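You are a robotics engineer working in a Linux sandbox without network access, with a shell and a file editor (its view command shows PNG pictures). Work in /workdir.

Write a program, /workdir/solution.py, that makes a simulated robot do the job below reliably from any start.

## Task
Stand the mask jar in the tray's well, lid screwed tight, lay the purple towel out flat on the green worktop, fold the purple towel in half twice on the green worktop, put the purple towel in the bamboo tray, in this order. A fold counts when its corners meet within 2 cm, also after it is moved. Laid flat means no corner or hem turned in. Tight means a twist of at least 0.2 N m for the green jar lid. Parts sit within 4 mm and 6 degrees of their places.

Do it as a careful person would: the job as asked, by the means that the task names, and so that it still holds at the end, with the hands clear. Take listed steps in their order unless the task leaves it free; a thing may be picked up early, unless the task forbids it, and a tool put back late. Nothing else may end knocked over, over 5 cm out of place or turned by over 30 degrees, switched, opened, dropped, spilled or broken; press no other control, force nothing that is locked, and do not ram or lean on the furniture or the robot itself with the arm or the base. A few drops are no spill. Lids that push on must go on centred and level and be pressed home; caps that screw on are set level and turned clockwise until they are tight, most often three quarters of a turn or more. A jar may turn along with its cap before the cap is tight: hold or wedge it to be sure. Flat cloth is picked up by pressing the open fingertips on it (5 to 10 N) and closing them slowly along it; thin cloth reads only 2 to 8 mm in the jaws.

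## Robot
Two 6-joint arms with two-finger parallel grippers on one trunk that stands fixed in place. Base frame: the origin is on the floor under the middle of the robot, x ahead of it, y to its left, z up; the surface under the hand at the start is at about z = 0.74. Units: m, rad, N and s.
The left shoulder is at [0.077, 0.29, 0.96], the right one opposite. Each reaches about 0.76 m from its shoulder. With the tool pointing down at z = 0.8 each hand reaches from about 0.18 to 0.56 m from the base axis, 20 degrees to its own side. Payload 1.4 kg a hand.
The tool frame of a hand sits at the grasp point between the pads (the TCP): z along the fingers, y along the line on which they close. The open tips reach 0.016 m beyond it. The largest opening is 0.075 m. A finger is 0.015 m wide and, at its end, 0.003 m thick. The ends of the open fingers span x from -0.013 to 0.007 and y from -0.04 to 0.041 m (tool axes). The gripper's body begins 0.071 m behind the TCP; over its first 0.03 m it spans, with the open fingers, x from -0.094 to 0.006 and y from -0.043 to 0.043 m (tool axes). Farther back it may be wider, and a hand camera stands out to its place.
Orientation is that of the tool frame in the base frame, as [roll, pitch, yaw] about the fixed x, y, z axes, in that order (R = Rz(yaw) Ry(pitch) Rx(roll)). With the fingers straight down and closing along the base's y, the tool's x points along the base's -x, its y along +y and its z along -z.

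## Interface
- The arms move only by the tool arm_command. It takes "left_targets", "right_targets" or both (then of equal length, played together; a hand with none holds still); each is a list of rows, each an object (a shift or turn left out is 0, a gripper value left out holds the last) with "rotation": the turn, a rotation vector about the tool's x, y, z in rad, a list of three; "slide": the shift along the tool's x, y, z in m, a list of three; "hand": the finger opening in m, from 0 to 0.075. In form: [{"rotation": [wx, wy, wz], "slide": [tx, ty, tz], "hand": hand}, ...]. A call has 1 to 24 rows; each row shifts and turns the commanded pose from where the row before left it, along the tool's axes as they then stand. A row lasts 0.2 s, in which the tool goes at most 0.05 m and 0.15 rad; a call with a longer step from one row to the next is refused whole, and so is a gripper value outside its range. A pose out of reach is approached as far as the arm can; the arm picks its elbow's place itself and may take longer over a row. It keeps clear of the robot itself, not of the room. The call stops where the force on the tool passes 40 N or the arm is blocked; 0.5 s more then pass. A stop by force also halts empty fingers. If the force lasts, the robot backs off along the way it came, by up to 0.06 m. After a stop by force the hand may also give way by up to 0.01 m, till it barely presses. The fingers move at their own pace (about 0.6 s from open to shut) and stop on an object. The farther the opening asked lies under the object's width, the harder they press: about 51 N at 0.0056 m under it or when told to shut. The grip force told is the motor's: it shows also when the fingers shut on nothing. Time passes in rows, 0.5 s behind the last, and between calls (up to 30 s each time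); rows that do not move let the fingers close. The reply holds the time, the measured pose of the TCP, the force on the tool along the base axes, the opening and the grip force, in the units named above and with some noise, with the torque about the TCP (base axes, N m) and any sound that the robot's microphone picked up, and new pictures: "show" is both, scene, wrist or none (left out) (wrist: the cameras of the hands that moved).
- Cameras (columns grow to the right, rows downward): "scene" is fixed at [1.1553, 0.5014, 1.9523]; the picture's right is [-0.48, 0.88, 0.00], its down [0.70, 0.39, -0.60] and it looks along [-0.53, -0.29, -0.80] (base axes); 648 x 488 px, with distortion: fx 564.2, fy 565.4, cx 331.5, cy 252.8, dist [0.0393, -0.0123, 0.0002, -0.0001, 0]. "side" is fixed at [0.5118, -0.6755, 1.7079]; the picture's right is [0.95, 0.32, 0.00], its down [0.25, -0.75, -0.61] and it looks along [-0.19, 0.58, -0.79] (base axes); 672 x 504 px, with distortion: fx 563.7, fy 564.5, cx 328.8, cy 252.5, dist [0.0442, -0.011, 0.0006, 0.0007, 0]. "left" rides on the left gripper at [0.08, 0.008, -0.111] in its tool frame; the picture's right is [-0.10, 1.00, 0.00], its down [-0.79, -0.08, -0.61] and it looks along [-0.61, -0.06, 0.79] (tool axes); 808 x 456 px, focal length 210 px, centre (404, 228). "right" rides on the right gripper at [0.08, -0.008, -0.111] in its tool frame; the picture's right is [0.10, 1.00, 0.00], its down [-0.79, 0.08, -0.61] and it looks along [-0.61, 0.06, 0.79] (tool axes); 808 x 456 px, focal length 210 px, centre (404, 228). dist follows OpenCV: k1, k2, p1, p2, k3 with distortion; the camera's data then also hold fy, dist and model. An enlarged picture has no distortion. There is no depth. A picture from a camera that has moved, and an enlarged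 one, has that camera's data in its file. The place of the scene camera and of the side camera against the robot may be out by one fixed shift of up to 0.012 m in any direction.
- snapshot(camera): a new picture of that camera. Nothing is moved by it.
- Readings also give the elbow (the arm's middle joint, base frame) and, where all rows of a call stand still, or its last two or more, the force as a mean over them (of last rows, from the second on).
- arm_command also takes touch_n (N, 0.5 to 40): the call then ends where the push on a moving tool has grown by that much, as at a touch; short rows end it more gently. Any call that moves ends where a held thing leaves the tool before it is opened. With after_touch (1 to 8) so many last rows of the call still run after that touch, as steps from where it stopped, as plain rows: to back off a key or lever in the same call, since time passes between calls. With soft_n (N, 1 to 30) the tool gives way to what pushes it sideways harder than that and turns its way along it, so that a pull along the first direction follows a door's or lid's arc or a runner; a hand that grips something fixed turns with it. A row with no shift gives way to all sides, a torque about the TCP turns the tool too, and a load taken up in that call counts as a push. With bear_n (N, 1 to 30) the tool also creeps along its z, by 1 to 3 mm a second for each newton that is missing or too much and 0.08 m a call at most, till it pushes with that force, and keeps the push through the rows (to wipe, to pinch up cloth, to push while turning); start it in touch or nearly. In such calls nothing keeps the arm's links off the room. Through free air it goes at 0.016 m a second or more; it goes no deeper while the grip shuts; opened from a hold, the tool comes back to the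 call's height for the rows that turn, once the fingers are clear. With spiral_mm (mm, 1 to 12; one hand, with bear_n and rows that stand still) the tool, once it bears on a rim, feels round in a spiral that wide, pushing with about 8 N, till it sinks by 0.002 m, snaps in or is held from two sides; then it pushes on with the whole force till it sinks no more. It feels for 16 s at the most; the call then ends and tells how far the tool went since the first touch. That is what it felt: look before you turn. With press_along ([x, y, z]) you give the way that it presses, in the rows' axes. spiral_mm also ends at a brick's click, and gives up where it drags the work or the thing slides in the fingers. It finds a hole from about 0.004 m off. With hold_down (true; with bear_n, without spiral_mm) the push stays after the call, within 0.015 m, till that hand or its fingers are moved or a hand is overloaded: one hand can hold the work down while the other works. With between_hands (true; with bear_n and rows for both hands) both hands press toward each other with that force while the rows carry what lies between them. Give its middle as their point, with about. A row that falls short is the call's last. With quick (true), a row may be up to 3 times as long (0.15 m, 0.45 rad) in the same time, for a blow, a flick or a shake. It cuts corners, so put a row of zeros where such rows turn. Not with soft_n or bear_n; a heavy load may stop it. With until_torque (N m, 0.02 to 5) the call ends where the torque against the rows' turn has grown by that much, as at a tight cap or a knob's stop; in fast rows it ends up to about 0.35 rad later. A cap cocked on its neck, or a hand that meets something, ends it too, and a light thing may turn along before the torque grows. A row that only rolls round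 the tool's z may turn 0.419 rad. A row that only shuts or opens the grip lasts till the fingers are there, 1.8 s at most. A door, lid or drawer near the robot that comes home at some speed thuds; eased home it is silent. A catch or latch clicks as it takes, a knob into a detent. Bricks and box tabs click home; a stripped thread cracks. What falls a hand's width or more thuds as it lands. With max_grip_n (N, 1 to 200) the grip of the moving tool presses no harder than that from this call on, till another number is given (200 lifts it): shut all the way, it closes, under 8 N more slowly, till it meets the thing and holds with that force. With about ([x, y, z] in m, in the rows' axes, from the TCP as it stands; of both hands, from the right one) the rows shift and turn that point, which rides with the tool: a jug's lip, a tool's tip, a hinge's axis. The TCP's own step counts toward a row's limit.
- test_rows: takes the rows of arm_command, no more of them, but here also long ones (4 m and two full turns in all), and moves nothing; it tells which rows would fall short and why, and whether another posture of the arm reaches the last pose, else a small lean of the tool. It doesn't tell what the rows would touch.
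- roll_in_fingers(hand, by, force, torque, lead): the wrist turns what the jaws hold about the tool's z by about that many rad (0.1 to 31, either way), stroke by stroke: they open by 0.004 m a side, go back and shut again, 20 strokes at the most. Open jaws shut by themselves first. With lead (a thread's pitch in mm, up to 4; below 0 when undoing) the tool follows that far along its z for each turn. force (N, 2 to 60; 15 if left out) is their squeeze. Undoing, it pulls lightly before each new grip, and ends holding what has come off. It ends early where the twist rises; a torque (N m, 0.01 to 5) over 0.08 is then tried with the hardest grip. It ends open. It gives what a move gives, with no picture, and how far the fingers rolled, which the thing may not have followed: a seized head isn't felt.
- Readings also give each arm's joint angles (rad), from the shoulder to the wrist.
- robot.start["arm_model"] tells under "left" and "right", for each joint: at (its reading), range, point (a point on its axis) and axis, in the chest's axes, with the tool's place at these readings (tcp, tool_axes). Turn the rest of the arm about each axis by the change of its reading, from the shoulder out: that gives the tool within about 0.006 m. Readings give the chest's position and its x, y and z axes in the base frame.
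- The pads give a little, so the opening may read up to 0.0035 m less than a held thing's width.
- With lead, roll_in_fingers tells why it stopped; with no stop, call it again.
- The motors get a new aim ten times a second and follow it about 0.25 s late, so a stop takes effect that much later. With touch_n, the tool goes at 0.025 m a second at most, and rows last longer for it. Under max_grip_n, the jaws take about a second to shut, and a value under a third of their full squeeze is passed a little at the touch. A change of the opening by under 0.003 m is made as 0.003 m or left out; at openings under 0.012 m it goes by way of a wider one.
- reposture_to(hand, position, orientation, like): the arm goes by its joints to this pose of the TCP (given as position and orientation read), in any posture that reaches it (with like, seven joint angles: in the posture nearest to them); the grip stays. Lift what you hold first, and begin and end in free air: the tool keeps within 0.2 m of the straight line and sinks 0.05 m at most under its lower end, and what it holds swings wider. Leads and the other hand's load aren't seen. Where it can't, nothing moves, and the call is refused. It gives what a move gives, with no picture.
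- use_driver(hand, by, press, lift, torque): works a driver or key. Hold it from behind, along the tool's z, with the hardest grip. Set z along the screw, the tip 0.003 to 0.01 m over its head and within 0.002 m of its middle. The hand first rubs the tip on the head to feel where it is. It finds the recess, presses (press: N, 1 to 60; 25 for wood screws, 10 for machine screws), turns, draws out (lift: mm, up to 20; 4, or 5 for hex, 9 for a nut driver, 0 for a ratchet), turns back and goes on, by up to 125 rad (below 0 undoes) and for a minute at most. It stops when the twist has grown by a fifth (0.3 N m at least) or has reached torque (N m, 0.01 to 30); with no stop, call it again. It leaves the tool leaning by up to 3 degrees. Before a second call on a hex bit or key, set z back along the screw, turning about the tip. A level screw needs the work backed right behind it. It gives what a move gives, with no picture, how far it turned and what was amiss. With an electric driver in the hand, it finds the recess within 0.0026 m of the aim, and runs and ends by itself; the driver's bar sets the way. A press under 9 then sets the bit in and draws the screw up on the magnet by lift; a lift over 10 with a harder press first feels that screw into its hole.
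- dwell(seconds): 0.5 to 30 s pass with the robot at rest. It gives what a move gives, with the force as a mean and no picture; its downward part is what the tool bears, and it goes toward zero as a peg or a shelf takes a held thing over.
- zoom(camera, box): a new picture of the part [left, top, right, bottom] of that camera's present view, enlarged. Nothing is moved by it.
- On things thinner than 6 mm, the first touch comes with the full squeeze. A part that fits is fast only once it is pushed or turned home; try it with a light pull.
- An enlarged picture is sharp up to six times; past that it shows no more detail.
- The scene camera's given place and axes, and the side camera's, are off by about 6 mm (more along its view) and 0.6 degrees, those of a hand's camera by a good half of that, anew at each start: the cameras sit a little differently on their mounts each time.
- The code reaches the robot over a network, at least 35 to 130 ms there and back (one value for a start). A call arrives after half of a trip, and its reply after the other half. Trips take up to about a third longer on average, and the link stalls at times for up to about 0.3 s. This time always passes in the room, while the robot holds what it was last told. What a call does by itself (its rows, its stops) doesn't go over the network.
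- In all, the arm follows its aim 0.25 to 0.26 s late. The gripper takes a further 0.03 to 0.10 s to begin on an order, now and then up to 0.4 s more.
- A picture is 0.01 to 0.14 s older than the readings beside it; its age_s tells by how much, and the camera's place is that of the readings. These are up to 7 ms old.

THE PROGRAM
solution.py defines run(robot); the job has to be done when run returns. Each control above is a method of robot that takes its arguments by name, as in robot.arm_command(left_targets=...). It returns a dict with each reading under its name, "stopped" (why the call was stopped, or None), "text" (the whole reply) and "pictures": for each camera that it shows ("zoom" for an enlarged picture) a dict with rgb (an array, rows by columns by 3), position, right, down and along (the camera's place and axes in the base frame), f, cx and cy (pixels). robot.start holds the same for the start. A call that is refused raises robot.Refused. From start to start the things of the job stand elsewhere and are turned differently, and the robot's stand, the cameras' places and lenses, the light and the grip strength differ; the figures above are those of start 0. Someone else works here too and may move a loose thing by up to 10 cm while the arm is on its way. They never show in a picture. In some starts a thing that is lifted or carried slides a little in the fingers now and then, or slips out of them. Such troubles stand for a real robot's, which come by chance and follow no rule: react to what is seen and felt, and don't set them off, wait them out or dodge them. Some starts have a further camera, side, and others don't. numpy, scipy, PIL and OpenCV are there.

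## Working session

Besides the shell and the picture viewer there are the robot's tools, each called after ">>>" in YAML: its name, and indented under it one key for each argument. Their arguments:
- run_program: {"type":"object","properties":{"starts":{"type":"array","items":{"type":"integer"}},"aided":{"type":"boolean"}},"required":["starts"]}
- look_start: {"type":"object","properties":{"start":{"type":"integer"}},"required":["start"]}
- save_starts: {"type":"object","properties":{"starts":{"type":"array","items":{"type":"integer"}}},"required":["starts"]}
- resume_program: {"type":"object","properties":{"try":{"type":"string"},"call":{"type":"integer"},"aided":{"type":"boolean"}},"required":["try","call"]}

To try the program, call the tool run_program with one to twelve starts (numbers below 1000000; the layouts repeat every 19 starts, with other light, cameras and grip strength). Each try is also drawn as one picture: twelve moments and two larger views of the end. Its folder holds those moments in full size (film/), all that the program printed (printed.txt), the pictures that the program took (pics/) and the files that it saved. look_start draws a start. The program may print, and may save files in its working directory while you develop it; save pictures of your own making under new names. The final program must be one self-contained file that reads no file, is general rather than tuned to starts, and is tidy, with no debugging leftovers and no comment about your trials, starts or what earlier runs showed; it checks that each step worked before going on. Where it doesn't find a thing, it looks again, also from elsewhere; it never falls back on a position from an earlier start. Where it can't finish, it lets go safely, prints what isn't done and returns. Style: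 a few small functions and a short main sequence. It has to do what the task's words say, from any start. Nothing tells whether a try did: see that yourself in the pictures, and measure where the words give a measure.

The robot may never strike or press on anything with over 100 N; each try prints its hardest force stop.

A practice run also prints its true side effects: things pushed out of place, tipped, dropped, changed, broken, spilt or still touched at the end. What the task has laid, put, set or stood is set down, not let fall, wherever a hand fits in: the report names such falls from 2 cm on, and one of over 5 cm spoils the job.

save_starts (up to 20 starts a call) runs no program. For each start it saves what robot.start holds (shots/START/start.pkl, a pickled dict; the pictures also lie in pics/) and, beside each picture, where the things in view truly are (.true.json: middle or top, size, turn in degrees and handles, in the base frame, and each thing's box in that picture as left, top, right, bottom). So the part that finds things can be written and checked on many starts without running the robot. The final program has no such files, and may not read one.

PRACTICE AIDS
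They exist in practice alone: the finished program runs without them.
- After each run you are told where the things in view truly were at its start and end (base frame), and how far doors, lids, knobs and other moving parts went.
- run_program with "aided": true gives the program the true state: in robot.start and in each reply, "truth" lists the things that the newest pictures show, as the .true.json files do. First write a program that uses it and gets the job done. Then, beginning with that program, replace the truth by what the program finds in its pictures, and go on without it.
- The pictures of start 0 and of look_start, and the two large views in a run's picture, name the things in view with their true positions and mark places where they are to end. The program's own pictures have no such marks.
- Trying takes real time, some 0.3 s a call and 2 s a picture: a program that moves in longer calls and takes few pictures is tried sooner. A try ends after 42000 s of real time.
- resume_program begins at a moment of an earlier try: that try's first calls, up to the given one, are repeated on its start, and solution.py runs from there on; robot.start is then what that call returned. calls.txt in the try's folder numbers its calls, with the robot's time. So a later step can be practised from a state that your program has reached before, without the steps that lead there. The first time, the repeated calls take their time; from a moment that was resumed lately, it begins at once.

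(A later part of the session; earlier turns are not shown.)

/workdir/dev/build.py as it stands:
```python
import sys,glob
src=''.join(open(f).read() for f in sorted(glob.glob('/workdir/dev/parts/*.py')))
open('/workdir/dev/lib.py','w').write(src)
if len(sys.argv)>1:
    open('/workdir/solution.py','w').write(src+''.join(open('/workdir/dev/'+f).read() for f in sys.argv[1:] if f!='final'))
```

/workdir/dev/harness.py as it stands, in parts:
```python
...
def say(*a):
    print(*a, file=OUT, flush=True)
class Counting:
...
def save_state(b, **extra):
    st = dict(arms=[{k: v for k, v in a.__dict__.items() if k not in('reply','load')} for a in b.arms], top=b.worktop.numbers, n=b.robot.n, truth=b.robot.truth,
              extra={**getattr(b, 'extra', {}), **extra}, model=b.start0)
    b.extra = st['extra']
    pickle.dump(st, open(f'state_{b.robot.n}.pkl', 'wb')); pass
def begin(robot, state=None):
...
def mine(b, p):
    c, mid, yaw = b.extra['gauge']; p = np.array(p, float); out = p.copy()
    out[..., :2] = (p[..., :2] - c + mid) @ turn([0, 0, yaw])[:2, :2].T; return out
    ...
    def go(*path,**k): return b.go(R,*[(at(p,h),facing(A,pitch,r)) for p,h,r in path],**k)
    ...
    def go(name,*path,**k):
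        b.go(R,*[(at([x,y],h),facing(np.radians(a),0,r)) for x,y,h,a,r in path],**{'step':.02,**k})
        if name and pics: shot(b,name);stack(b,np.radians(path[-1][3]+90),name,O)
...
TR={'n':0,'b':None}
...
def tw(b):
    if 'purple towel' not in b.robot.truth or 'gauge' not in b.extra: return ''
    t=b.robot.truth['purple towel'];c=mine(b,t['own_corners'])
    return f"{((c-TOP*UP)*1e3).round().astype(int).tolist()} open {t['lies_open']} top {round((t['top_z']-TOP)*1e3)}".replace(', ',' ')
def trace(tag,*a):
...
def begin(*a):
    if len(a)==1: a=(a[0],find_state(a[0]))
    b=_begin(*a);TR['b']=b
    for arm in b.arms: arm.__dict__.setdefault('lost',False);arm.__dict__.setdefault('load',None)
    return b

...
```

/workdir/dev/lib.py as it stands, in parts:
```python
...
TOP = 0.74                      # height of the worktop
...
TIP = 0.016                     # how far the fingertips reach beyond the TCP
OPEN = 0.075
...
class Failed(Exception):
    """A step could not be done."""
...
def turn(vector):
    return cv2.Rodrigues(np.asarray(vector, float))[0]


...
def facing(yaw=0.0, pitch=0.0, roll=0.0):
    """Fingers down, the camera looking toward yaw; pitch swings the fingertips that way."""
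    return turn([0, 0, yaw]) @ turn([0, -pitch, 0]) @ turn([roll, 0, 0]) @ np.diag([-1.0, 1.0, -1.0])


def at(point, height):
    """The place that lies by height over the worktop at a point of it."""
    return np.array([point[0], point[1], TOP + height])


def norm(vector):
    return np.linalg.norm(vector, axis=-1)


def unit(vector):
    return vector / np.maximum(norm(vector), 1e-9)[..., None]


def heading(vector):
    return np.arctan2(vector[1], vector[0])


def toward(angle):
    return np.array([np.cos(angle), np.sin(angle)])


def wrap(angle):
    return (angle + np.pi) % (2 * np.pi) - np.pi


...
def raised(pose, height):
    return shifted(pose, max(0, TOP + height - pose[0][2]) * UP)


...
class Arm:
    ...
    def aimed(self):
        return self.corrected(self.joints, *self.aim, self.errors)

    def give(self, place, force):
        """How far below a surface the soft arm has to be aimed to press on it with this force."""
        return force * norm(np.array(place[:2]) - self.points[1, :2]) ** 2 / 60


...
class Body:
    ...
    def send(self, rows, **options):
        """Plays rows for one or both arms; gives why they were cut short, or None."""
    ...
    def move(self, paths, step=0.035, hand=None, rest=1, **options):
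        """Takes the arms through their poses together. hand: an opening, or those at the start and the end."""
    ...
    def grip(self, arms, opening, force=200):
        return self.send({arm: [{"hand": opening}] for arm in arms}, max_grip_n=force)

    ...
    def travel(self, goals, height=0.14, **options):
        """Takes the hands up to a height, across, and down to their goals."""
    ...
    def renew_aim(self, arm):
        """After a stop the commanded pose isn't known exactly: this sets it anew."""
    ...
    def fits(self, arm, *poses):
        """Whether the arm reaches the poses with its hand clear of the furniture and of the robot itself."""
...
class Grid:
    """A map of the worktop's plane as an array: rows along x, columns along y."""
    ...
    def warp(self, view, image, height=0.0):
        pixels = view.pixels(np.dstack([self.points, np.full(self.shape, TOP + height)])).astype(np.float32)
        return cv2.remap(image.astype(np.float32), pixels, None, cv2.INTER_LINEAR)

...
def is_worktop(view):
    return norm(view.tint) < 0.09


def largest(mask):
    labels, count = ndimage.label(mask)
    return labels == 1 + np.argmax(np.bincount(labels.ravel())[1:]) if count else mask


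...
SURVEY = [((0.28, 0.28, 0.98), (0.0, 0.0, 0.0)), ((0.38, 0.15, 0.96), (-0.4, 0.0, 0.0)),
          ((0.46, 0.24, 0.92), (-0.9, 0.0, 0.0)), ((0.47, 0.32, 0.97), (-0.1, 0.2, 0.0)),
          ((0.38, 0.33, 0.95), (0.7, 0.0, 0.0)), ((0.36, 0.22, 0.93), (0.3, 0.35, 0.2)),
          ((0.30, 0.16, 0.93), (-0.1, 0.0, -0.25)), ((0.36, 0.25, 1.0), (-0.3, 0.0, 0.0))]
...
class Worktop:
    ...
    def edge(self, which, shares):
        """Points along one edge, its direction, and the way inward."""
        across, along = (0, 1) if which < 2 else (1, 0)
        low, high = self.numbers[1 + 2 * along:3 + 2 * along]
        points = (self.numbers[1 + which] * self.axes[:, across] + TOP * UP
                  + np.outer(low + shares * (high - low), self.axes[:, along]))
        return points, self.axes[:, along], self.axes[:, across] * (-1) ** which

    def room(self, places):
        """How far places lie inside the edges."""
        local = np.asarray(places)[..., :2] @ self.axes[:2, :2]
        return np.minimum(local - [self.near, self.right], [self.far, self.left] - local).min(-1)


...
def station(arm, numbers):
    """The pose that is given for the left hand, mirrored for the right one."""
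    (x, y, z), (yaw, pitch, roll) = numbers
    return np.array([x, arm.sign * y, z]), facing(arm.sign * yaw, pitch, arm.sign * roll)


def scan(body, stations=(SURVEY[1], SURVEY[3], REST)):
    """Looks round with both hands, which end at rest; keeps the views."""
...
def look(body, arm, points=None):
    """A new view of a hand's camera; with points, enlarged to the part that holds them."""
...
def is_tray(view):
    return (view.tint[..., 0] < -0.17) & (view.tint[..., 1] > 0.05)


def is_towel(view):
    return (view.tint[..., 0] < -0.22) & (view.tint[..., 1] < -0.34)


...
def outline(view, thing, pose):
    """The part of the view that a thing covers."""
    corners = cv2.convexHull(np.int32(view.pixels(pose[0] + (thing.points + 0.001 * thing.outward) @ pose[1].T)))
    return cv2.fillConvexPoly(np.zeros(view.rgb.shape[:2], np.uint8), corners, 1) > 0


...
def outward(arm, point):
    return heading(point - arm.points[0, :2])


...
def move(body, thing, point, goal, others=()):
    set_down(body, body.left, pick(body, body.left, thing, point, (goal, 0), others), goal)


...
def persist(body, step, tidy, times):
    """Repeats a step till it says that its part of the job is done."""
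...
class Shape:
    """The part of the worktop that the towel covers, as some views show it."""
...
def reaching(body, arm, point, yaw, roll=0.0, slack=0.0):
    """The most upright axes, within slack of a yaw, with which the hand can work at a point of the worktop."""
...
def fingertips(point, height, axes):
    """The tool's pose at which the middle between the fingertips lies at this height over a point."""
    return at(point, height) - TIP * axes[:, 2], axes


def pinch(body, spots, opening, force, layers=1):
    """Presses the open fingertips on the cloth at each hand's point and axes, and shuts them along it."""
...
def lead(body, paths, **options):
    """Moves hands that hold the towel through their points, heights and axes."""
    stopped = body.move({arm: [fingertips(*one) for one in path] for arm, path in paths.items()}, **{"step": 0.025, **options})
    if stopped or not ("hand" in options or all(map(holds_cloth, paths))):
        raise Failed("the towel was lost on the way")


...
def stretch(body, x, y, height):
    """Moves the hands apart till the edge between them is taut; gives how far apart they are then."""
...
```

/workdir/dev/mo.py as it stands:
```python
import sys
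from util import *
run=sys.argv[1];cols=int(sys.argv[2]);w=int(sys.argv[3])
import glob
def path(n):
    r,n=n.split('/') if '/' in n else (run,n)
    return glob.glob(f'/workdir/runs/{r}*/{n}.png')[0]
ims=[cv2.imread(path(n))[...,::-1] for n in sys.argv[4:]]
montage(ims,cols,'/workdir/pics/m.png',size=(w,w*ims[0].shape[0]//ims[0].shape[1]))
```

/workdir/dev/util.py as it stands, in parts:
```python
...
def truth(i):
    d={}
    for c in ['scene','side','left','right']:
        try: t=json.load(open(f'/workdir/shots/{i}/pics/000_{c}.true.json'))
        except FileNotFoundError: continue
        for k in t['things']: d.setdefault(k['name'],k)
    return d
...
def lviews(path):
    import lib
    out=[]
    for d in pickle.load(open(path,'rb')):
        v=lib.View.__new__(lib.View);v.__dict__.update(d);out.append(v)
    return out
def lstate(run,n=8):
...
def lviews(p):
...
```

View /workdir/pics/m.png

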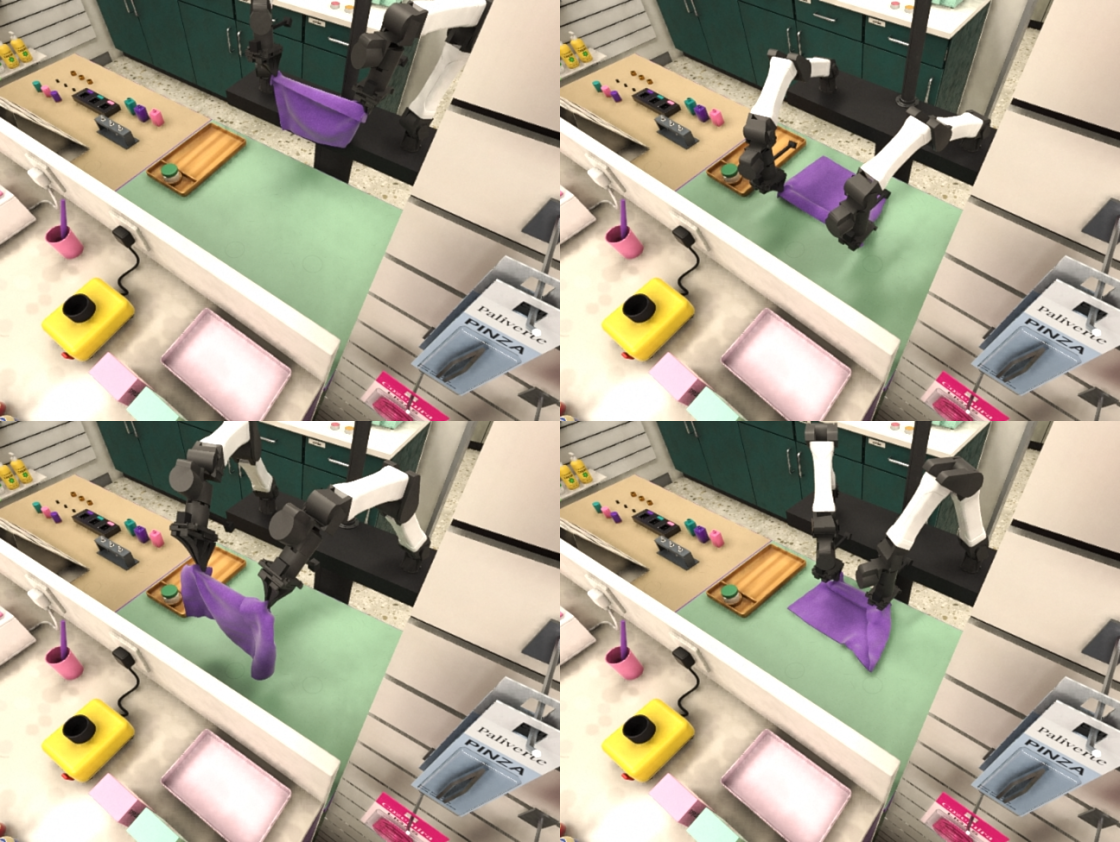

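```bash
cd /workdir/dev; cat >> harness.py <<'E'

def zshot(b,name,lo=(.15,-.25,0),hi=(.6,.3,.4),cam='scene'):
    p=b.start0.get('cams',{}).get(cam) if 0 else None
    if 'cam' not in TR: TR['cam']=b.robot.snapshot(camera=cam)['pictures'][cam]
    p=TR['cam'];X=np.array([[x,y,TOP+z] for x in(lo[0],hi[0]) for y in(lo[1],hi[1]) for z in(lo[2],hi[2])])-p['position']
    u=np.c_[p['cx']+p['f']*(X@p['right'])/(X@p['along']),p['cy']+p['f']*(X@p['down'])/(X@p['along'])]
    H,W=p['rgb'].shape[:2];m=(u.min(0)+u.max(0))/2;h=min(1,max(np.ptp(u,axis=0)/[W,H]))*np.array([W,H])/2;m=np.clip(m,h,[W,H]-h)
    r=b.robot.zoom(camera=cam,box=[int(v) for v in(*(m-h),*(m+h))]);cv2.imwrite(name+'.png',r['pictures']['zoom']['rgb'][...,::-1]);say(b.robot.n,name,tw(b),'gaps %.1f %.1f'%(b.left.gap*1e3,b.right.gap*1e3))
E
cat > exp52.py <<'E'
def see(b):
    s=Shape(b,scan(b));trace('shape',s,b.views);return s
def run(robot):
    t=time.time();b=begin(robot);L,R=b.arms
    try:
        p=np.array([.4741,-.0451]);pinch(b,{R:(p,reaching(b,R,p,-.15,slack=1.2))},.045,8)
        y=.02;Z=lambda n:zshot(b,n,(.3,-.2,0.05),(.45,.25,.55))
        lead(b,{a:[(a.aimed[0][:2],.06,a.aimed[1]),([.42,y+a.sign*.13],.2,facing())] for a in b.arms})
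        ap=stretch(b,.4,y,.29)-.01;Z('a1')
        def tilt(*angs,h=.32,**k):
            lead(b,{a:[([.38,y+a.sign*ap/2*np.cos(g)],h+ap/2*abs(np.sin(g))-a.sign*ap/2*np.sin(g),facing(0,.5)) for g in angs] for a in b.arms},**k)
        tilt(0,rest=6);Z('a2')
        tilt(.3,.6,.9,rest=5);Z('a3')
        tilt(.6,.3,0,rest=2);Z('a4')
        tilt(-.3,-.6,-.9,rest=5);Z('a5')
        tilt(-.6,-.3,0,rest=2);Z('a6')
        rows={a:[{'slide':(a.aim[1].T@np.array(d)).tolist()} for d in ([0,0,.1],[0,0,-.1],[0,0,.1],[0,0,-.1],[0,0,.1],[0,0,-.1],[0,0,0],[0,0,0])] for a in b.arms}
        b.send(rows,quick=True);Z('a7')
        rows={a:[{'slide':(a.aim[1].T@np.array(d)).tolist()} for d in ([.08,0,0],[-.12,0,0],[.12,0,0],[-.12,0,0],[.12,0,0],[-.08,0,0],[0,0,0],[0,0,0],[0,0,0],[0,0,0])] for a in b.arms}
        b.send(rows,quick=True);Z('a8')
    except Failed as e: print(e);say('FAILED',e)
    save_state(b);say('wall',time.time()-t)
E
python3 build.py harness.py exp52.py
```

```text
(no output)
```

>>> resume_program:
  try: "058_start29"
  call: 143
  aided: true

```text
start 29: the program ran to its end; ended at 289 s after 26 calls; force stops 0; side effects: fa towel is still touched; picture: runs/059_start29/film.png
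truly, at the start (base frame, m): mask jar middle [0.444, 0.243, 0.764], turned 123.0 degrees; green jar lid middle [0.353, 0.292, 0.747], turned 148.0 degrees; purple towel middle [0.441, 0.039, 0.766], its own corners [[0.352, 0.016, 0.743], [0.477, -0.083, 0.743], [0.558, 0.067, 0.755], [0.346, 0.032, 0.777]], 25% lying open; green worktop top [0.535, -0.012, 0.74], turned -90.0 degrees; tray top [0.401, -0.348, 0.745], turned -90.0 degrees; compact lid middle [0.405, 0.57, 0.814], turned to -0.0 degrees (shut 0.0, open 115.0); blush compact middle [0.405, 0.57, 0.805], turned -90.0 degrees; tester wipe middle [0.504, 0.517, 0.804], its own corners [[0.473, 0.55, 0.803], [0.475, 0.49, 0.803], [0.535, 0.484, 0.803], [0.533, 0.544, 0.803]], 100% lying open; stray mascara middle [0.495, 0.63, 0.86], turned 0.0 degrees; tester brush middle [0.438, 0.687, 0.808], turned 86.0 degrees; bamboo tray middle [0.437, -0.348, 0.753], turned -90.0 degrees; tester brush middle [0.438, 0.727, 0.808], turned 86.0 degrees; glass cloth middle [0.638, 0.588, 0.803], its own corners [[0.559, 0.66, 0.804], [0.567, 0.512, 0.803], [0.714, 0.517, 0.803], [0.706, 0.665, 0.803]], 100% lying open
truly, at the end (base frame, m): mask jar middle [0.569, -0.348, 0.769], turned -6.0 degrees; green jar lid middle [0.569, -0.348, 0.791], turned 156.0 degrees; purple towel middle [0.365, 0.024, 1.031], its own corners [[0.382, -0.147, 0.876], [0.416, -0.161, 1.108], [0.428, 0.177, 1.145], [0.343, 0.077, 0.992]], 23% lying open; green worktop top [0.535, -0.012, 0.74], turned -90.0 degrees; tray top [0.401, -0.348, 0.745], turned -90.0 degrees; bamboo tray middle [0.437, -0.348, 0.753], turned -90.0 degrees
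truly, parts that move: compact lid turns from 0 (shut) to 115 (open) degrees: -0 at the start, -0 to -0 on the way, -0 at the end
```

```bash
cd /workdir/dev; cat ../runs/059_start29/dev.txt; python3 mo.py 059 4 360 a1 a2 a3 a4 a5 a6 a7 a8
```

```text
from /workdir/runs/058_start29/state_143.pkl
146 pinch r [476 -44 20] [0.12 0.01 -0.17] Fz 8.8 gap 4.4
148 stretch 0.26 -0.004927 0.0062 0.0044
149 stretch 0.28 -0.002687 0.0062 0.0044
150 stretch 0.30 -0.002922 0.0062 0.0044
151 stretch 0.32 -0.0004357 0.0062 0.0044
152 stretch 0.34 0.008684 0.0062 0.0044
153 stretch 0.36 0.01991 0.0064 0.0044
155 a1 [[376 -143 57] [426 -152 273] [443 184 301] [352 43 213]] open 0.22 top 329 gaps 6.4 4.4
157 a2 [[353 -147 80] [406 -151 310] [414 178 337] [331 40 223]] open 0.22 top 348 gaps 6.2 4.4
159 a3 [[357 -103 325] [411 -84 581] [419 115 348] [308 -26 244]] open 0.14 top 592 gaps 6.2 4.2
161 a4 [[351 -144 82] [408 -157 316] [414 178 339] [337 93 188]] open 0.23 top 350 gaps 6.2 4.4
163 a5 [[368 56 131] [407 -97 318] [404 124 618] [363 126 393]] open 0.16 top 618 gaps 5.9 4.4
165 a6 [[346 -150 80] [405 -158 314] [417 178 340] [341 80 188]] open 0.25 top 345 gaps 6.2 4.2
  ! 166 arm_command ['left hand out of reach, approached as far as the arm can: row 1 (row 1: joint 4 at its end (1 is at the shoulder); short by 0.035 m and 0.0 rad)', 'right hand out of reach, approached as far as the arm can: row 1 (row 1: joint 4 at its end (1 is at the shoulder); short by 0.042 m and 0.0 rad)']
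167 a7 [[349 -144 136] [404 -159 371] [414 180 407] [346 91 252]] open 0.25 top 412 gaps 6.2 4.4
  ! 168 arm_command ['left hand out of reach, approached as far as the arm can: row 1 (row 1: joint 4 at its end (1 is at the shoulder); short by 0.058 m and 0.0 rad)', 'right hand out of reach, approached as far as the arm can: row 1 (row 1: joint 4 at its end (1 is at the shoulder); short by 0.059 m and 0.0 rad)']
169 a8 [[393 -146 135] [427 -159 368] [437 179 405] [359 84 250]] open 0.22 top 410 gaps 6.2 4.2
wall 130.27308011054993
```

View /workdir/pics/m.png

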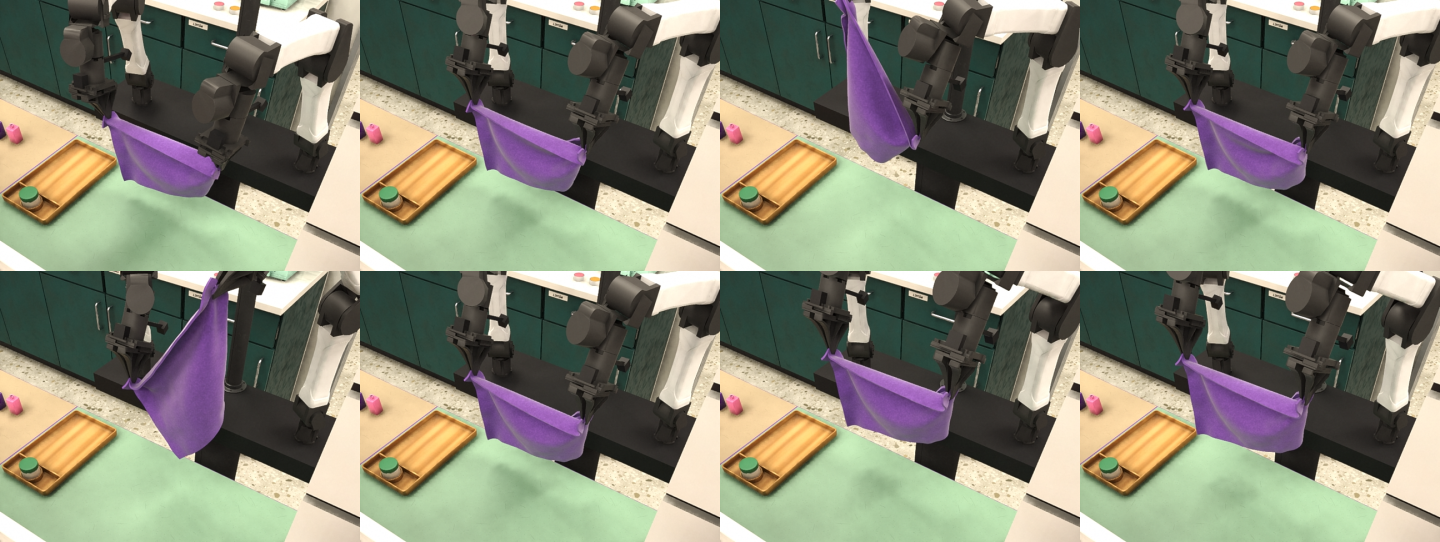

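```bash
cd /workdir/dev; cat > exp53.py <<'E'
def see(b):
    s=Shape(b,scan(b));trace('shape',s,b.views);return s
def run(robot):
    t=time.time();b=begin(robot);L,R=b.arms
    try:
        Z=lambda n:zshot(b,n,(.28,-.15,0.0),(.58,.25,.05))
        P=np.array([.46,-.16]);A=reaching(b,R,P,0.,slack=.6)
        b.travel({R:fingertips(P,.03,A)},.1,hand=.04,rest=0);b.go(R,fingertips(P,.005-R.give(P,10),A),step=.015);trace('hold',R)
        S=np.array([.415,.005]);u=unit(np.array([-.36,.93]));F=facing(heading(u)-np.pi)
        say(b.fits(L,fingertips(S,.005,F),fingertips(S+.26*u,.005,F)))
        if not b.fits(L,fingertips(S,.005,F)): F=facing(heading(u)-np.pi,.2)
        b.travel({L:fingertips(S,.03,F)},.1,hand=.04,rest=0)
        pose=lambda d:fingertips(S+d*u,.005-L.give(S+d*u,2),F)
        b.go(L,pose(0),step=.015);trace('down',L)
        for k,d in enumerate((.07,.13,.19,.26)):
            b.go(L,pose(d),step=.02);trace('sweep',L,R);Z(f'a{k}')
        b.move({a:[raised(a.aimed,.06)] for a in b.arms})
        see(b)
    except Failed as e: print(e);say('FAILED',e)
    save_state(b);say('wall',time.time()-t)
E
python3 build.py harness.py exp53.py
```

```text
(no output)
```

>>> resume_program:
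  try: "058_start29"
  call: 162
  aided: true

```text
start 29: the program ran to its end; ended at 291 s after 3 calls; force stops 0; side effects: fa towel is still touched; picture: runs/060_start29/film.png
truly, at the start (base frame, m): mask jar middle [0.444, 0.243, 0.764], turned 123.0 degrees; green jar lid middle [0.353, 0.292, 0.747], turned 148.0 degrees; purple towel middle [0.441, 0.039, 0.766], its own corners [[0.352, 0.016, 0.743], [0.477, -0.083, 0.743], [0.558, 0.067, 0.755], [0.346, 0.032, 0.777]], 25% lying open; green worktop top [0.535, -0.012, 0.74], turned -90.0 degrees; tray top [0.401, -0.348, 0.745], turned -90.0 degrees; compact lid middle [0.405, 0.57, 0.814], turned to -0.0 degrees (shut 0.0, open 115.0); blush compact middle [0.405, 0.57, 0.805], turned -90.0 degrees; tester wipe middle [0.504, 0.517, 0.804], its own corners [[0.473, 0.55, 0.803], [0.475, 0.49, 0.803], [0.535, 0.484, 0.803], [0.533, 0.544, 0.803]], 100% lying open; stray mascara middle [0.495, 0.63, 0.86], turned 0.0 degrees; tester brush middle [0.438, 0.687, 0.808], turned 86.0 degrees; bamboo tray middle [0.437, -0.348, 0.753], turned -90.0 degrees; tester brush middle [0.438, 0.727, 0.808], turned 86.0 degrees; glass cloth middle [0.638, 0.588, 0.803], its own corners [[0.559, 0.66, 0.804], [0.567, 0.512, 0.803], [0.714, 0.517, 0.803], [0.706, 0.665, 0.803]], 100% lying open
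truly, at the end (base frame, m): mask jar middle [0.569, -0.348, 0.769], turned -6.0 degrees; green jar lid middle [0.569, -0.348, 0.791], turned 156.0 degrees; purple towel middle [0.436, 0.01, 0.745], its own corners [[0.279, -0.171, 0.743], [0.552, -0.206, 0.745], [0.57, 0.216, 0.75], [0.388, 0.036, 0.752]], 81% lying open; green worktop top [0.535, -0.012, 0.74], turned -90.0 degrees; tray top [0.401, -0.348, 0.745], turned -90.0 degrees; bamboo tray middle [0.437, -0.348, 0.753], turned -90.0 degrees
truly, parts that move: compact lid turns from 0 (shut) to 115 (open) degrees: -0 at the start, -0 to -0 on the way, -0 at the end
a hand was stopped on its way
```

```bash
cd /workdir/dev; cat ../runs/060_start29/dev.txt; python3 mo.py 060 3 430 a0 a1 a2 a3 'o*'
```

```text
from /workdir/runs/058_start29/state_162.pkl
164 hold r [459 -165 18] [0.0 -0.0 -0.02] Fz 9.2 gap 39.8
True
  ! 165 arm_command ['left hand out of reach, approached as far as the arm can: row 15 (row 15: the arm would meet the other arm; short by 0.022 m and 0.0 rad)']
FAILED a hand was stopped on its way
wall 15.575544118881226Traceback (most recent call last):
  File "/workdir/dev/mo.py", line 8, in <module>
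    ims=[cv2.imread(path(n))[...,::-1] for n in sys.argv[4:]]
                    ~~~~^^^
  File "/workdir/dev/mo.py", line 7, in path
    return glob.glob(f'/workdir/runs/{r}*/{n}.png')[0]
           ~~~~~~~~~~~~~~~~~~~~~~~~~~~~~~~~~~~~~~~~^^^
IndexError: list index out of range
```

View /workdir/pics/m.png

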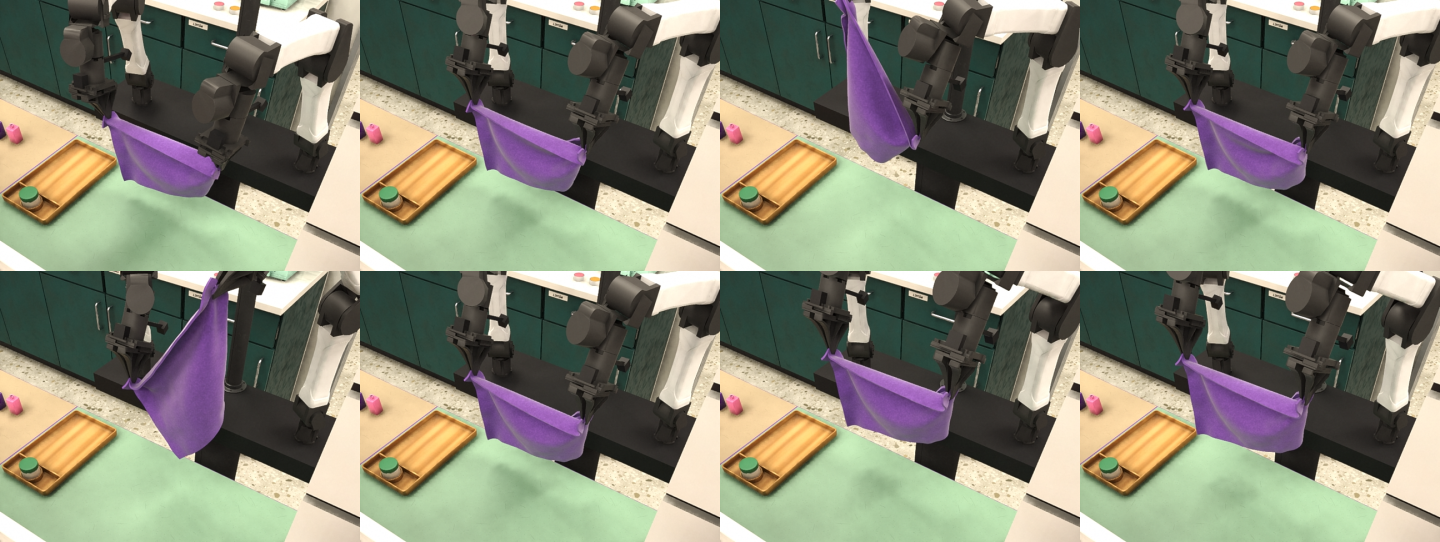

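```bash
cd /workdir/dev; sed -i 's/A=reaching(b,R,P,0.,slack=.6)/A=facing(1.1,.5)/; s/F=facing(heading(u)-np.pi)$/F=facing(heading(u)-np.pi,.15)/' exp53.py; python3 build.py harness.py exp53.py
```

```text
(no output)
```

>>> resume_program:
  try: "058_start29"
  call: 162
  aided: true

```text
start 29: the program ran to its end; ended at 308 s after 17 calls; force stops 0; side effects: none; picture: runs/061_start29/film.png
truly, at the start (base frame, m): mask jar middle [0.444, 0.243, 0.764], turned 123.0 degrees; green jar lid middle [0.353, 0.292, 0.747], turned 148.0 degrees; purple towel middle [0.441, 0.039, 0.766], its own corners [[0.352, 0.016, 0.743], [0.477, -0.083, 0.743], [0.558, 0.067, 0.755], [0.346, 0.032, 0.777]], 25% lying open; green worktop top [0.535, -0.012, 0.74], turned -90.0 degrees; tray top [0.401, -0.348, 0.745], turned -90.0 degrees; compact lid middle [0.405, 0.57, 0.814], turned to -0.0 degrees (shut 0.0, open 115.0); blush compact middle [0.405, 0.57, 0.805], turned -90.0 degrees; tester wipe middle [0.504, 0.517, 0.804], its own corners [[0.473, 0.55, 0.803], [0.475, 0.49, 0.803], [0.535, 0.484, 0.803], [0.533, 0.544, 0.803]], 100% lying open; stray mascara middle [0.495, 0.63, 0.86], turned 0.0 degrees; tester brush middle [0.438, 0.687, 0.808], turned 86.0 degrees; bamboo tray middle [0.437, -0.348, 0.753], turned -90.0 degrees; tester brush middle [0.438, 0.727, 0.808], turned 86.0 degrees; glass cloth middle [0.638, 0.588, 0.803], its own corners [[0.559, 0.66, 0.804], [0.567, 0.512, 0.803], [0.714, 0.517, 0.803], [0.706, 0.665, 0.803]], 100% lying open
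truly, at the end (base frame, m): mask jar middle [0.569, -0.348, 0.769], turned -6.0 degrees; green jar lid middle [0.569, -0.348, 0.791], turned 156.0 degrees; purple towel middle [0.431, 0.033, 0.743], its own corners [[0.299, -0.161, 0.743], [0.565, -0.187, 0.745], [0.574, 0.231, 0.747], [0.3, 0.26, 0.744]], 95% lying open; green worktop top [0.535, -0.012, 0.74], turned -90.0 degrees; tray top [0.401, -0.348, 0.745], turned -90.0 degrees; compact lid middle [0.405, 0.57, 0.814], turned to -0.0 degrees (shut 0.0, open 115.0); blush compact middle [0.405, 0.57, 0.805], turned -90.0 degrees; bamboo tray middle [0.437, -0.348, 0.753], turned -90.0 degrees; tester wipe middle [0.504, 0.517, 0.804], its own corners [[0.473, 0.55, 0.803], [0.475, 0.49, 0.803], [0.535, 0.484, 0.803], [0.533, 0.544, 0.803]], 100% lying open; pink scent flask middle [0.375, -0.633, 0.774], turned -85.0 degrees; stray mascara middle [0.495, 0.63, 0.86], turned 0.0 degrees; tester brush middle [0.438, 0.687, 0.808], turned 86.0 degrees; purple scent flask middle [0.391, -0.703, 0.774], turned -87.0 degrees; atomiser pump middle [0.525, -0.653, 0.782], turned -90.0 degrees; tester brush middle [0.438, 0.727, 0.808], turned 86.0 degrees; atomiser pump middle [0.525, -0.703, 0.782], turned -90.0 degrees
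truly, parts that move: compact lid turns from 0 (shut) to 115 (open) degrees: -0 at the start, -0 to -0 on the way, -0 at the end
```

```bash
cd /workdir/dev; cat ../runs/061_start29/dev.txt; python3 mo.py 061 3 430 a0 a1 a2 a3 'o*'
```

```text
from /workdir/runs/058_start29/state_162.pkl
164 hold r [468 -166 19] [0.27 0.46 1.1] Fz 12.1 gap 40.0
True
166 down l [416 8 20] [0.06 -0.14 -1.19] Fz 3.1 gap 40.0
167 sweep l [397 58 21] [0.09 -0.19 -1.21] Fz 1.3 gap 40.0 r [469 -164 19] [0.28 0.48 1.1] Fz 10.3 gap 40.0
169 a0 [[319 -158 3] [577 -175 4] [585 222 11] [389 51 11]] open 0.79 top 27 gaps 40.0 40.0
170 sweep l [373 118 20] [0.08 -0.18 -1.2] Fz 0.3 gap 40.0 r [469 -164 19] [0.28 0.48 1.1] Fz 9.8 gap 40.0
171 a1 [[313 -149 5] [578 -175 4] [589 223 10] [368 108 12]] open 0.83 top 26 gaps 40.0 40.0
172 sweep l [353 174 19] [0.08 -0.17 -1.2] Fz 2.4 gap 40.0 r [469 -164 19] [0.28 0.48 1.1] Fz 9.0 gap 40.0
173 a2 [[311 -140 5] [578 -175 4] [590 224 7] [341 170 13]] open 0.87 top 32 gaps 40.0 40.0
174 sweep l [326 242 19] [0.08 -0.17 -1.2] Fz 0.2 gap 40.0 r [469 -164 19] [0.28 0.48 1.1] Fz 8.9 gap 40.0
175 a3 [[312 -140 3] [578 -175 4] [585 227 7] [320 294 4]] open 0.91 top 13 gaps 40.0 40.0
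179 shape 0.97 [[310 -159 3] [576 -184 5] [583 234 7] [309 262 4]] open 0.95 top 8
wall 45.78184223175049
```

View /workdir/pics/m.png

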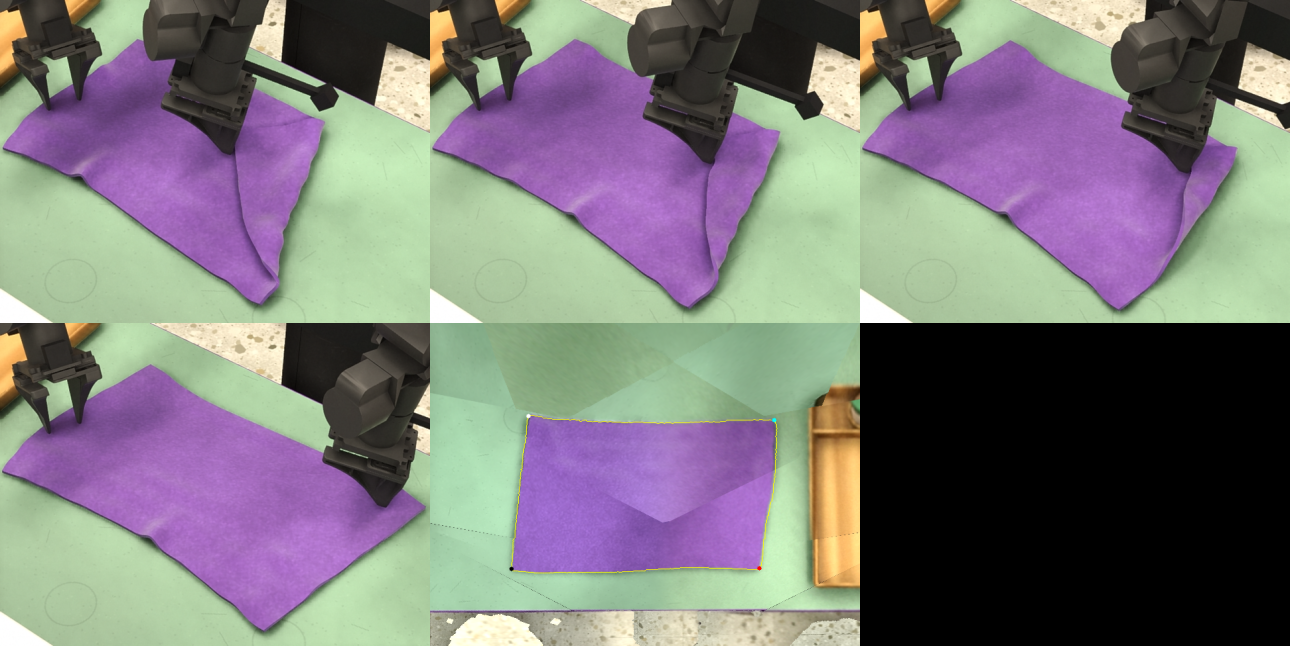

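```bash
cd /workdir/dev
cat > parts/e_towel.py <<'E'


# ---------------------------------------------------------------- seeing and pinching the towel

LENGTH, WIDTH = 0.435, 0.275
LAYER = 0.003                   # how much higher the pressed fingertips stay for each layer of cloth
CORNERS = np.array([[-1, -1], [1, -1], [1, 1], [-1, 1]])        # near right, far right, far left, near left


class Shape:
    """The part of the worktop that the towel covers, as some views show it."""

    def __init__(self, body, views, height=0.004):
        grid = Grid(cell=0.0015)
        towel = sum(grid.warp(view, is_towel(view) & view.clear, height) for view in views)
        bare = sum(grid.warp(view, is_worktop(view) | is_tray(view), height) for view in views)
        mask = (towel > 0.5) & (towel > 2.5 * bare - 0.5) & (body.worktop.room(grid.points) > 0.006)
        self.grid, self.mask = grid, ndimage.binary_fill_holes(largest(ndimage.binary_opening(mask)))
        self.points = grid.points[self.mask]
        self.outline = grid.points[self.mask & ~ndimage.binary_erosion(self.mask)]
        self.share = len(self.points) * grid.cell ** 2 / (LENGTH * WIDTH)
        if self.share < 0.02:
            raise Failed("the towel was not found")

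    def tip(self, way):
        """The point that lies farthest along a way."""
        reach = self.points @ toward(way)
        return self.points[reach > reach.max() - 0.001].mean(0)

    def wedge(self, tip, radius=0.05):
        """The way from a tip into the cloth, and half the angle that the cloth fills there."""
        points = self.points[norm(self.points - tip) < radius]
        return heading(points.mean(0) - tip), len(points) * (self.grid.cell / radius) ** 2

    def inside(self, point, margin):
        """The nearest point that lies well within the cloth."""
        depth = ndimage.distance_transform_edt(self.mask) * self.grid.cell
        points = self.grid.points[depth >= min(margin, depth.max())]
        return points[norm(points - point).argmin()]

    def rectangle(self, size):
        """The corners and the turn of the rectangle of this size whose sides best follow the outline."""
        fits = []
        for angle in np.radians(np.arange(-90, 90, 2)):
            axes = turn([0, 0, angle])[:2, :2]
            local = self.outline @ axes
            for corner in CORNERS:
                middle = corner * (np.percentile(corner * local, 95, axis=0) - np.divide(size, 2))
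                beyond = (abs(local - middle) - np.divide(size, 2)).max(1)
                score = np.exp(-(beyond / 0.012) ** 2).mean() - 2 * (beyond > 0.02).mean()
                fits.append((score, (middle + CORNERS * size / 2) @ axes.T, angle))
        return max(fits, key=lambda fit: fit[0])[1:]

    def corner(self, way, near=0.035, far=0.1):
        """Where the two edges that run toward the tip along a way would meet."""
        tip = self.tip(way)
        offsets = self.outline - tip
        ring, side = (norm(offsets) > near) & (norm(offsets) < far), offsets @ toward(way + np.pi / 2) > 0
        normals, levels = [], []
        for points in self.outline[ring & side], self.outline[ring & ~side]:
            if len(points) < 10:
                raise Failed("a corner of the towel can't be seen")
            normals.append(np.linalg.svd(points - points.mean(0), full_matrices=False)[2][1])
            levels.append(normals[-1] @ points.mean(0))
        return np.linalg.lstsq(normals, levels, rcond=0.2)[0] if abs(np.dot(*normals)) < 0.5 else tip + 0.03 * toward(way)

    def survey(self):
        """For the towel spread out: its turn, its four tips, and how much is missing at each."""
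        ideal, angle = self.rectangle((WIDTH, LENGTH))
        ways = angle + np.arctan2(*CORNERS.T[::-1])
        tips = np.array([self.tip(way) for way in ways])
        blunt = np.array([norm(self.outline - self.corner(way)).min() for way in ways])
        return angle, ideal, tips, np.maximum(blunt, norm(ideal - tips) - 0.025)


def see_towel(body, height=0.004):
    shape = Shape(body, scan(body), height)
    trace("shape", shape, body.views)
    return shape


def holds_cloth(arm):
    return arm.gap > 0.0015


def reaching(body, arm, points, yaw, roll=0.0, slack=0.0, pitch=0.0):
    """The axes nearest to a yaw and a pitch with which the hand can work at points of the worktop."""
    tries = [(abs(lean - pitch) + 0.8 * abs(swing), lean, yaw + swing) for lean in np.arange(-0.6, 0.81, 0.1)
             for swing in np.arange(-slack, slack + 0.01, 0.15)]
    for _, pitch, yaw in sorted(tries):
        axes = facing(yaw, pitch, roll)
        if body.fits(arm, *((at(point + by * toward(outward(arm, point)), height), axes)
                            for point in np.reshape(points, (-1, 2)) for by, height in ((0.01, 0.05), (0, 0.018)))):
            return axes
    raise Failed(f"the {arm.side} hand can't reach the towel there")


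def fingertips(point, height, axes):
    """The tool's pose at which the middle between the fingertips lies at this height over a point."""
    return at(point, height) - TIP * axes[:, 2], axes


def pressing(arm, point, axes, force, layers=1):
    return fingertips(point, 0.002 + LAYER * layers - arm.give(point, force), axes)


def press_on(body, spots, opening, force, layers=1):
    """Presses the open fingertips on the cloth at each hand's point and axes."""
    height = 0.002 + LAYER * layers
    body.travel({arm: fingertips(point, height + 0.025, axes) for arm, (point, axes) in spots.items()}, 0.1, hand=opening, rest=0)
    if body.move({arm: [fingertips(point, height + 0.012, axes), pressing(arm, point, axes, force, layers)]
                  for arm, (point, axes) in spots.items()}, step=0.015):
        raise Failed("a hand was stopped over the towel")


def pinch(body, spots, opening, force, layers=1):
    press_on(body, spots, opening, force, layers)
    body.grip(spots, 0, 30)
    trace("pinch", *spots)
    if not all(map(holds_cloth, spots)):
        raise Failed("the fingers missed the towel")


def lead(body, paths, **options):
    """Moves hands that hold the towel through their points, heights and axes."""
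    stopped = body.move({arm: [fingertips(*one) for one in path] for arm, path in paths.items()}, **{"step": 0.025, **options})
    if stopped or not ("hand" in options or all(map(holds_cloth, paths))):
        raise Failed("the towel was lost on the way")


def lay_down(body):
    """After a mishap: lays down what the hands still hold of the towel, and opens them."""
    for arm in body.arms:
        if arm.lost:
            body.renew_aim(arm)
    holding = [arm for arm in body.arms if holds_cloth(arm) and arm.gap < 0.025 and arm.pose[0][2] > TOP + 0.04]
    if holding:
        middle = work_place(body)
        body.move({arm: [raised(arm.aimed, 0.05), fingertips(middle + [0.03, arm.sign * 0.13], 0.12, facing()),
                         fingertips(middle + [0.08, arm.sign * 0.16], 0.015, facing())] for arm in holding}, step=0.025)
    body.grip(body.arms, OPEN)


# ---------------------------------------------------------------- spreading the towel

def work_place(body):
    """Where the middle of the spread towel is to lie."""
    return np.array([max(0.275, body.worktop.near + 0.03) + WIDTH / 2, max(0.0, body.worktop.left - 0.43)])


def grip_point(shape, arm, side):
    """Where, and with which yaw, a hand pinches the tip on its own side of the far (1) or near (-1) edge."""
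    tip = shape.tip(np.arctan2(arm.sign, side))
    inward, half = shape.wedge(tip)
    swing = arm.sign * side * min(half, 0.9)
    return tip + 0.037 * toward(inward + 0.44 * swing), wrap(inward + swing + arm.sign * np.pi / 2)


def draw_in(body, shape, shift):
    """Drags the whole heap by a shift."""
    point = shape.inside(shape.points.mean(0), 0.04)
    arm = min(body.arms, key=lambda arm: norm(point - arm.points[0, :2]))
    axes = reaching(body, arm, [point, point + shift], outward(arm, point), slack=0.6)
    pinch(body, {arm: (point, axes)}, OPEN, 10, layers=3)
    lead(body, {arm: [(point, 0.025, axes), (point + shift, 0.025, axes)]})
    body.grip([arm], OPEN)


def stretch(body, y, apart):
    """Lifts the towel, and moves the hands apart till the edge between them is taut; gives how far apart they are then."""
    lead(body, {arm: [(arm.aimed[0][:2], 0.06, arm.aimed[1]), ([0.42, y + arm.sign * apart / 2], 0.2, facing())] for arm in body.arms})
    for apart in np.arange(apart, LENGTH, 0.02):
        lead(body, {arm: [([0.4, y + arm.sign * apart / 2], 0.29, facing())] for arm in body.arms}, rest=2)
        lag = sum(arm.sign * (arm.aimed[0] - arm.pose[0])[1] for arm in body.arms)
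        if lag > 0.018:
            trace("stretch", apart, lag, body.left.gap, body.right.gap)
            return apart - lag + 0.008
    return apart


def lay_out(body, side, apart):
    """Lets the towel hang from both hands, and lays it down so that their edge is its far (1) or near (-1) one."""
    x, y = work_place(body)
    apart = stretch(body, y, apart)
    places = {arm: np.array([x - side * WIDTH / 2, y + arm.sign * apart / 2]) for arm in body.arms}
    for steps in (((-0.06, 0.29),), ((0.02, 0.25), (0.08, 0.205), (0.22, 0.045), (0.26, 0.02))):
        lead(body, {arm: [(place + [side * by, 0], height, facing()) for by, height in steps] for arm, place in places.items()}, rest=3)
    places = {arm: place + [side * 0.26, 0] for arm, place in places.items()}
    body.move({arm: [pressing(arm, place, facing(), 3)] for arm, place in places.items()}, step=0.01)
    body.move({arm: [pressing(arm, place + [0, arm.sign * 0.028], facing(), 3)] for arm, place in places.items()},
              step=0.005, hand=(0.004, 0.06))


def take_edge(body, shape, side):
    """Pinches both ends of the far (1) or near (-1) edge; gives how far apart the hands may surely be."""
    left, right = body.arms
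    (point, yaw), other = grip_point(shape, left, side), grip_point(shape, right, side)[0]
    trace("grip", point, yaw)
    pinch(body, {left: (point, reaching(body, left, point, yaw, slack=1.2))}, 0.045, 8)
    if point[1] - other[1] < 0.25:
        point = np.array([min(point[0], other[0]), other[1] + 0.32])
        lead(body, {left: [(left.aimed[0][:2], 0.03, left.aimed[1]), (point, 0.03, facing())]})
        body.travel({right: station(right, SURVEY[1])}, rest=2)
        shape = Shape(body, [look(body, right)])
        trace("shape", shape, [look(body, right)])
    other, yaw = grip_point(shape, right, side)
    trace("grip", other, yaw)
    pinch(body, {right: (other, reaching(body, right, other, yaw, slack=1.2))}, 0.045, 8)
    return max(0.23, norm(point - other) - 0.05)


def sweep(body, shape, middle, corner):
    """One hand holds the towel down, while the other one strokes it out from the middle toward a corner."""
    arm = body.left if corner[1] > middle[1] else body.right
    holder, way = body.other(arm), unit(corner - middle)
    held, start = shape.inside(middle - 0.2 * unit(way + [0, arm.sign]), 0.035), shape.inside(middle, 0.03)
    start = start + way * max(0, 0.19 - (start - held) @ way)
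    end = corner - 0.01 * way
    axes = reaching(body, arm, [start, end], heading(-way), slack=0.6, pitch=0.1)
    press_on(body, {holder: (held, reaching(body, holder, held, arm.sign * 1.1, slack=0.6, pitch=0.5))}, 0.04, 10)
    press_on(body, {arm: (start, axes)}, 0.04, 2)
    body.go(arm, *(pressing(arm, point, axes, 2) for point in np.linspace(start, end, 5)[1:]), step=0.02)
    trace("swept", held, start, end, arm)
    body.move({one: [raised(one.aimed, 0.06)] for one in body.arms})


def spread_step(body):
    """Looks how the towel lies and takes the next step; gives whether it lies flat where it is to be folded."""
    shape, swept, body.swept = see_towel(body), body.swept, 0.0
    side = turned = 1
    if shape.share > 0.6:
        angle, ideal, tips, missing = shape.survey()
        trace("survey", angle, missing, norm(tips - np.roll(tips, 1, 0)))
        if missing.max() < 0.008:
            if shape.share > 0.965 and abs(angle) < 0.2 and norm(tips.mean(0) - work_place(body)) < 0.05:
                return True
        elif shape.share > swept + 0.01:
            body.swept = shape.share
            sweep(body, shape, ideal.mean(0), ideal[missing.argmax()])
            return False
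        else:
            side, turned = (1 if missing[1:3].max() < missing[::3].max() else -1), -1
    beyond = max(norm(grip_point(shape, arm, side)[0] - arm.points[0, :2]) for arm in body.arms) - 0.56
    if beyond > 0:
        draw_in(body, shape, (beyond + 0.05) * unit(work_place(body) - [0.05, 0] - shape.points.mean(0)))
    else:
        lay_out(body, side * turned, take_edge(body, shape, side))
    return False
E
cat > exp54.py <<'E'
def run(robot):
    t=time.time();b=begin(robot);b.tight=False;b.swept=0
    try:
        if robot.start['t']==0: persist(b,jar_step,put_back,9)
        say('JAR DONE',b.reply['t'],time.time()-t)
        persist(b,spread_step,lay_down,8)
        say('FLAT')
    except Failed as e: print(e);say('FAILED',e)
    save_state(b);say('wall',time.time()-t,b.reply['t'])
E
python3 build.py harness.py exp54.py
cat > v15.py <<'E'
import sys,glob,time
from util import *
import lib
from lib import *
np.set_printoptions(suppress=True,precision=1,linewidth=200)
for run,n in [('058_start29',162),('058_start29',185),('061_start29',179)]:
    b=lstate(run,n);vs=lviews(f'/workdir/runs/{run}/views_{n}.pkl');t=time.time()
    s=Shape(b,vs);a,ideal,tips,miss=s.survey()
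    print(run,n,round(s.share,3),round(a,2),miss*1e3,'\n ideal',(ideal*1e3).round().tolist(),'\n tips-true',((tips-b.mine(b.truth['purple towel']['own_corners'])[:,:2])*1e3).round().tolist(),time.time()-t)
E
python3 v15.py
```

```text
058_start29 162 0.819 -0.03 [ 3.7  3.2 29.7 88.8] 
 ideal [[290.0, -193.0], [565.0, -202.0], [580.0, 233.0], [305.0, 242.0]] 
 tips-true [[-1.0, -1.0], [-2.0, 0.0], [0.0, -2.0], [-78.0, 91.0]] 0.695338249206543
058_start29 185 0.789 -0.17 [ 5.9  4.2 29.6 90.8] 
 ideal [[216.0, -116.0], [487.0, -164.0], [562.0, 265.0], [291.0, 312.0]] 
 tips-true [[20.0, -5.0], [-2.0, -0.0], [-7.0, 2.0], [-55.0, 104.0]] 0.6244559288024902
061_start29 179 0.967 0.0 [2.7 6.3 0.3 8. ] 
 ideal [[302.0, -186.0], [577.0, -186.0], [577.0, 248.0], [302.0, 248.0]] 
 tips-true [[-2.0, -0.0], [-2.0, -1.0], [-1.0, -2.0], [-3.0, -1.0]] 0.5635776519775391
```

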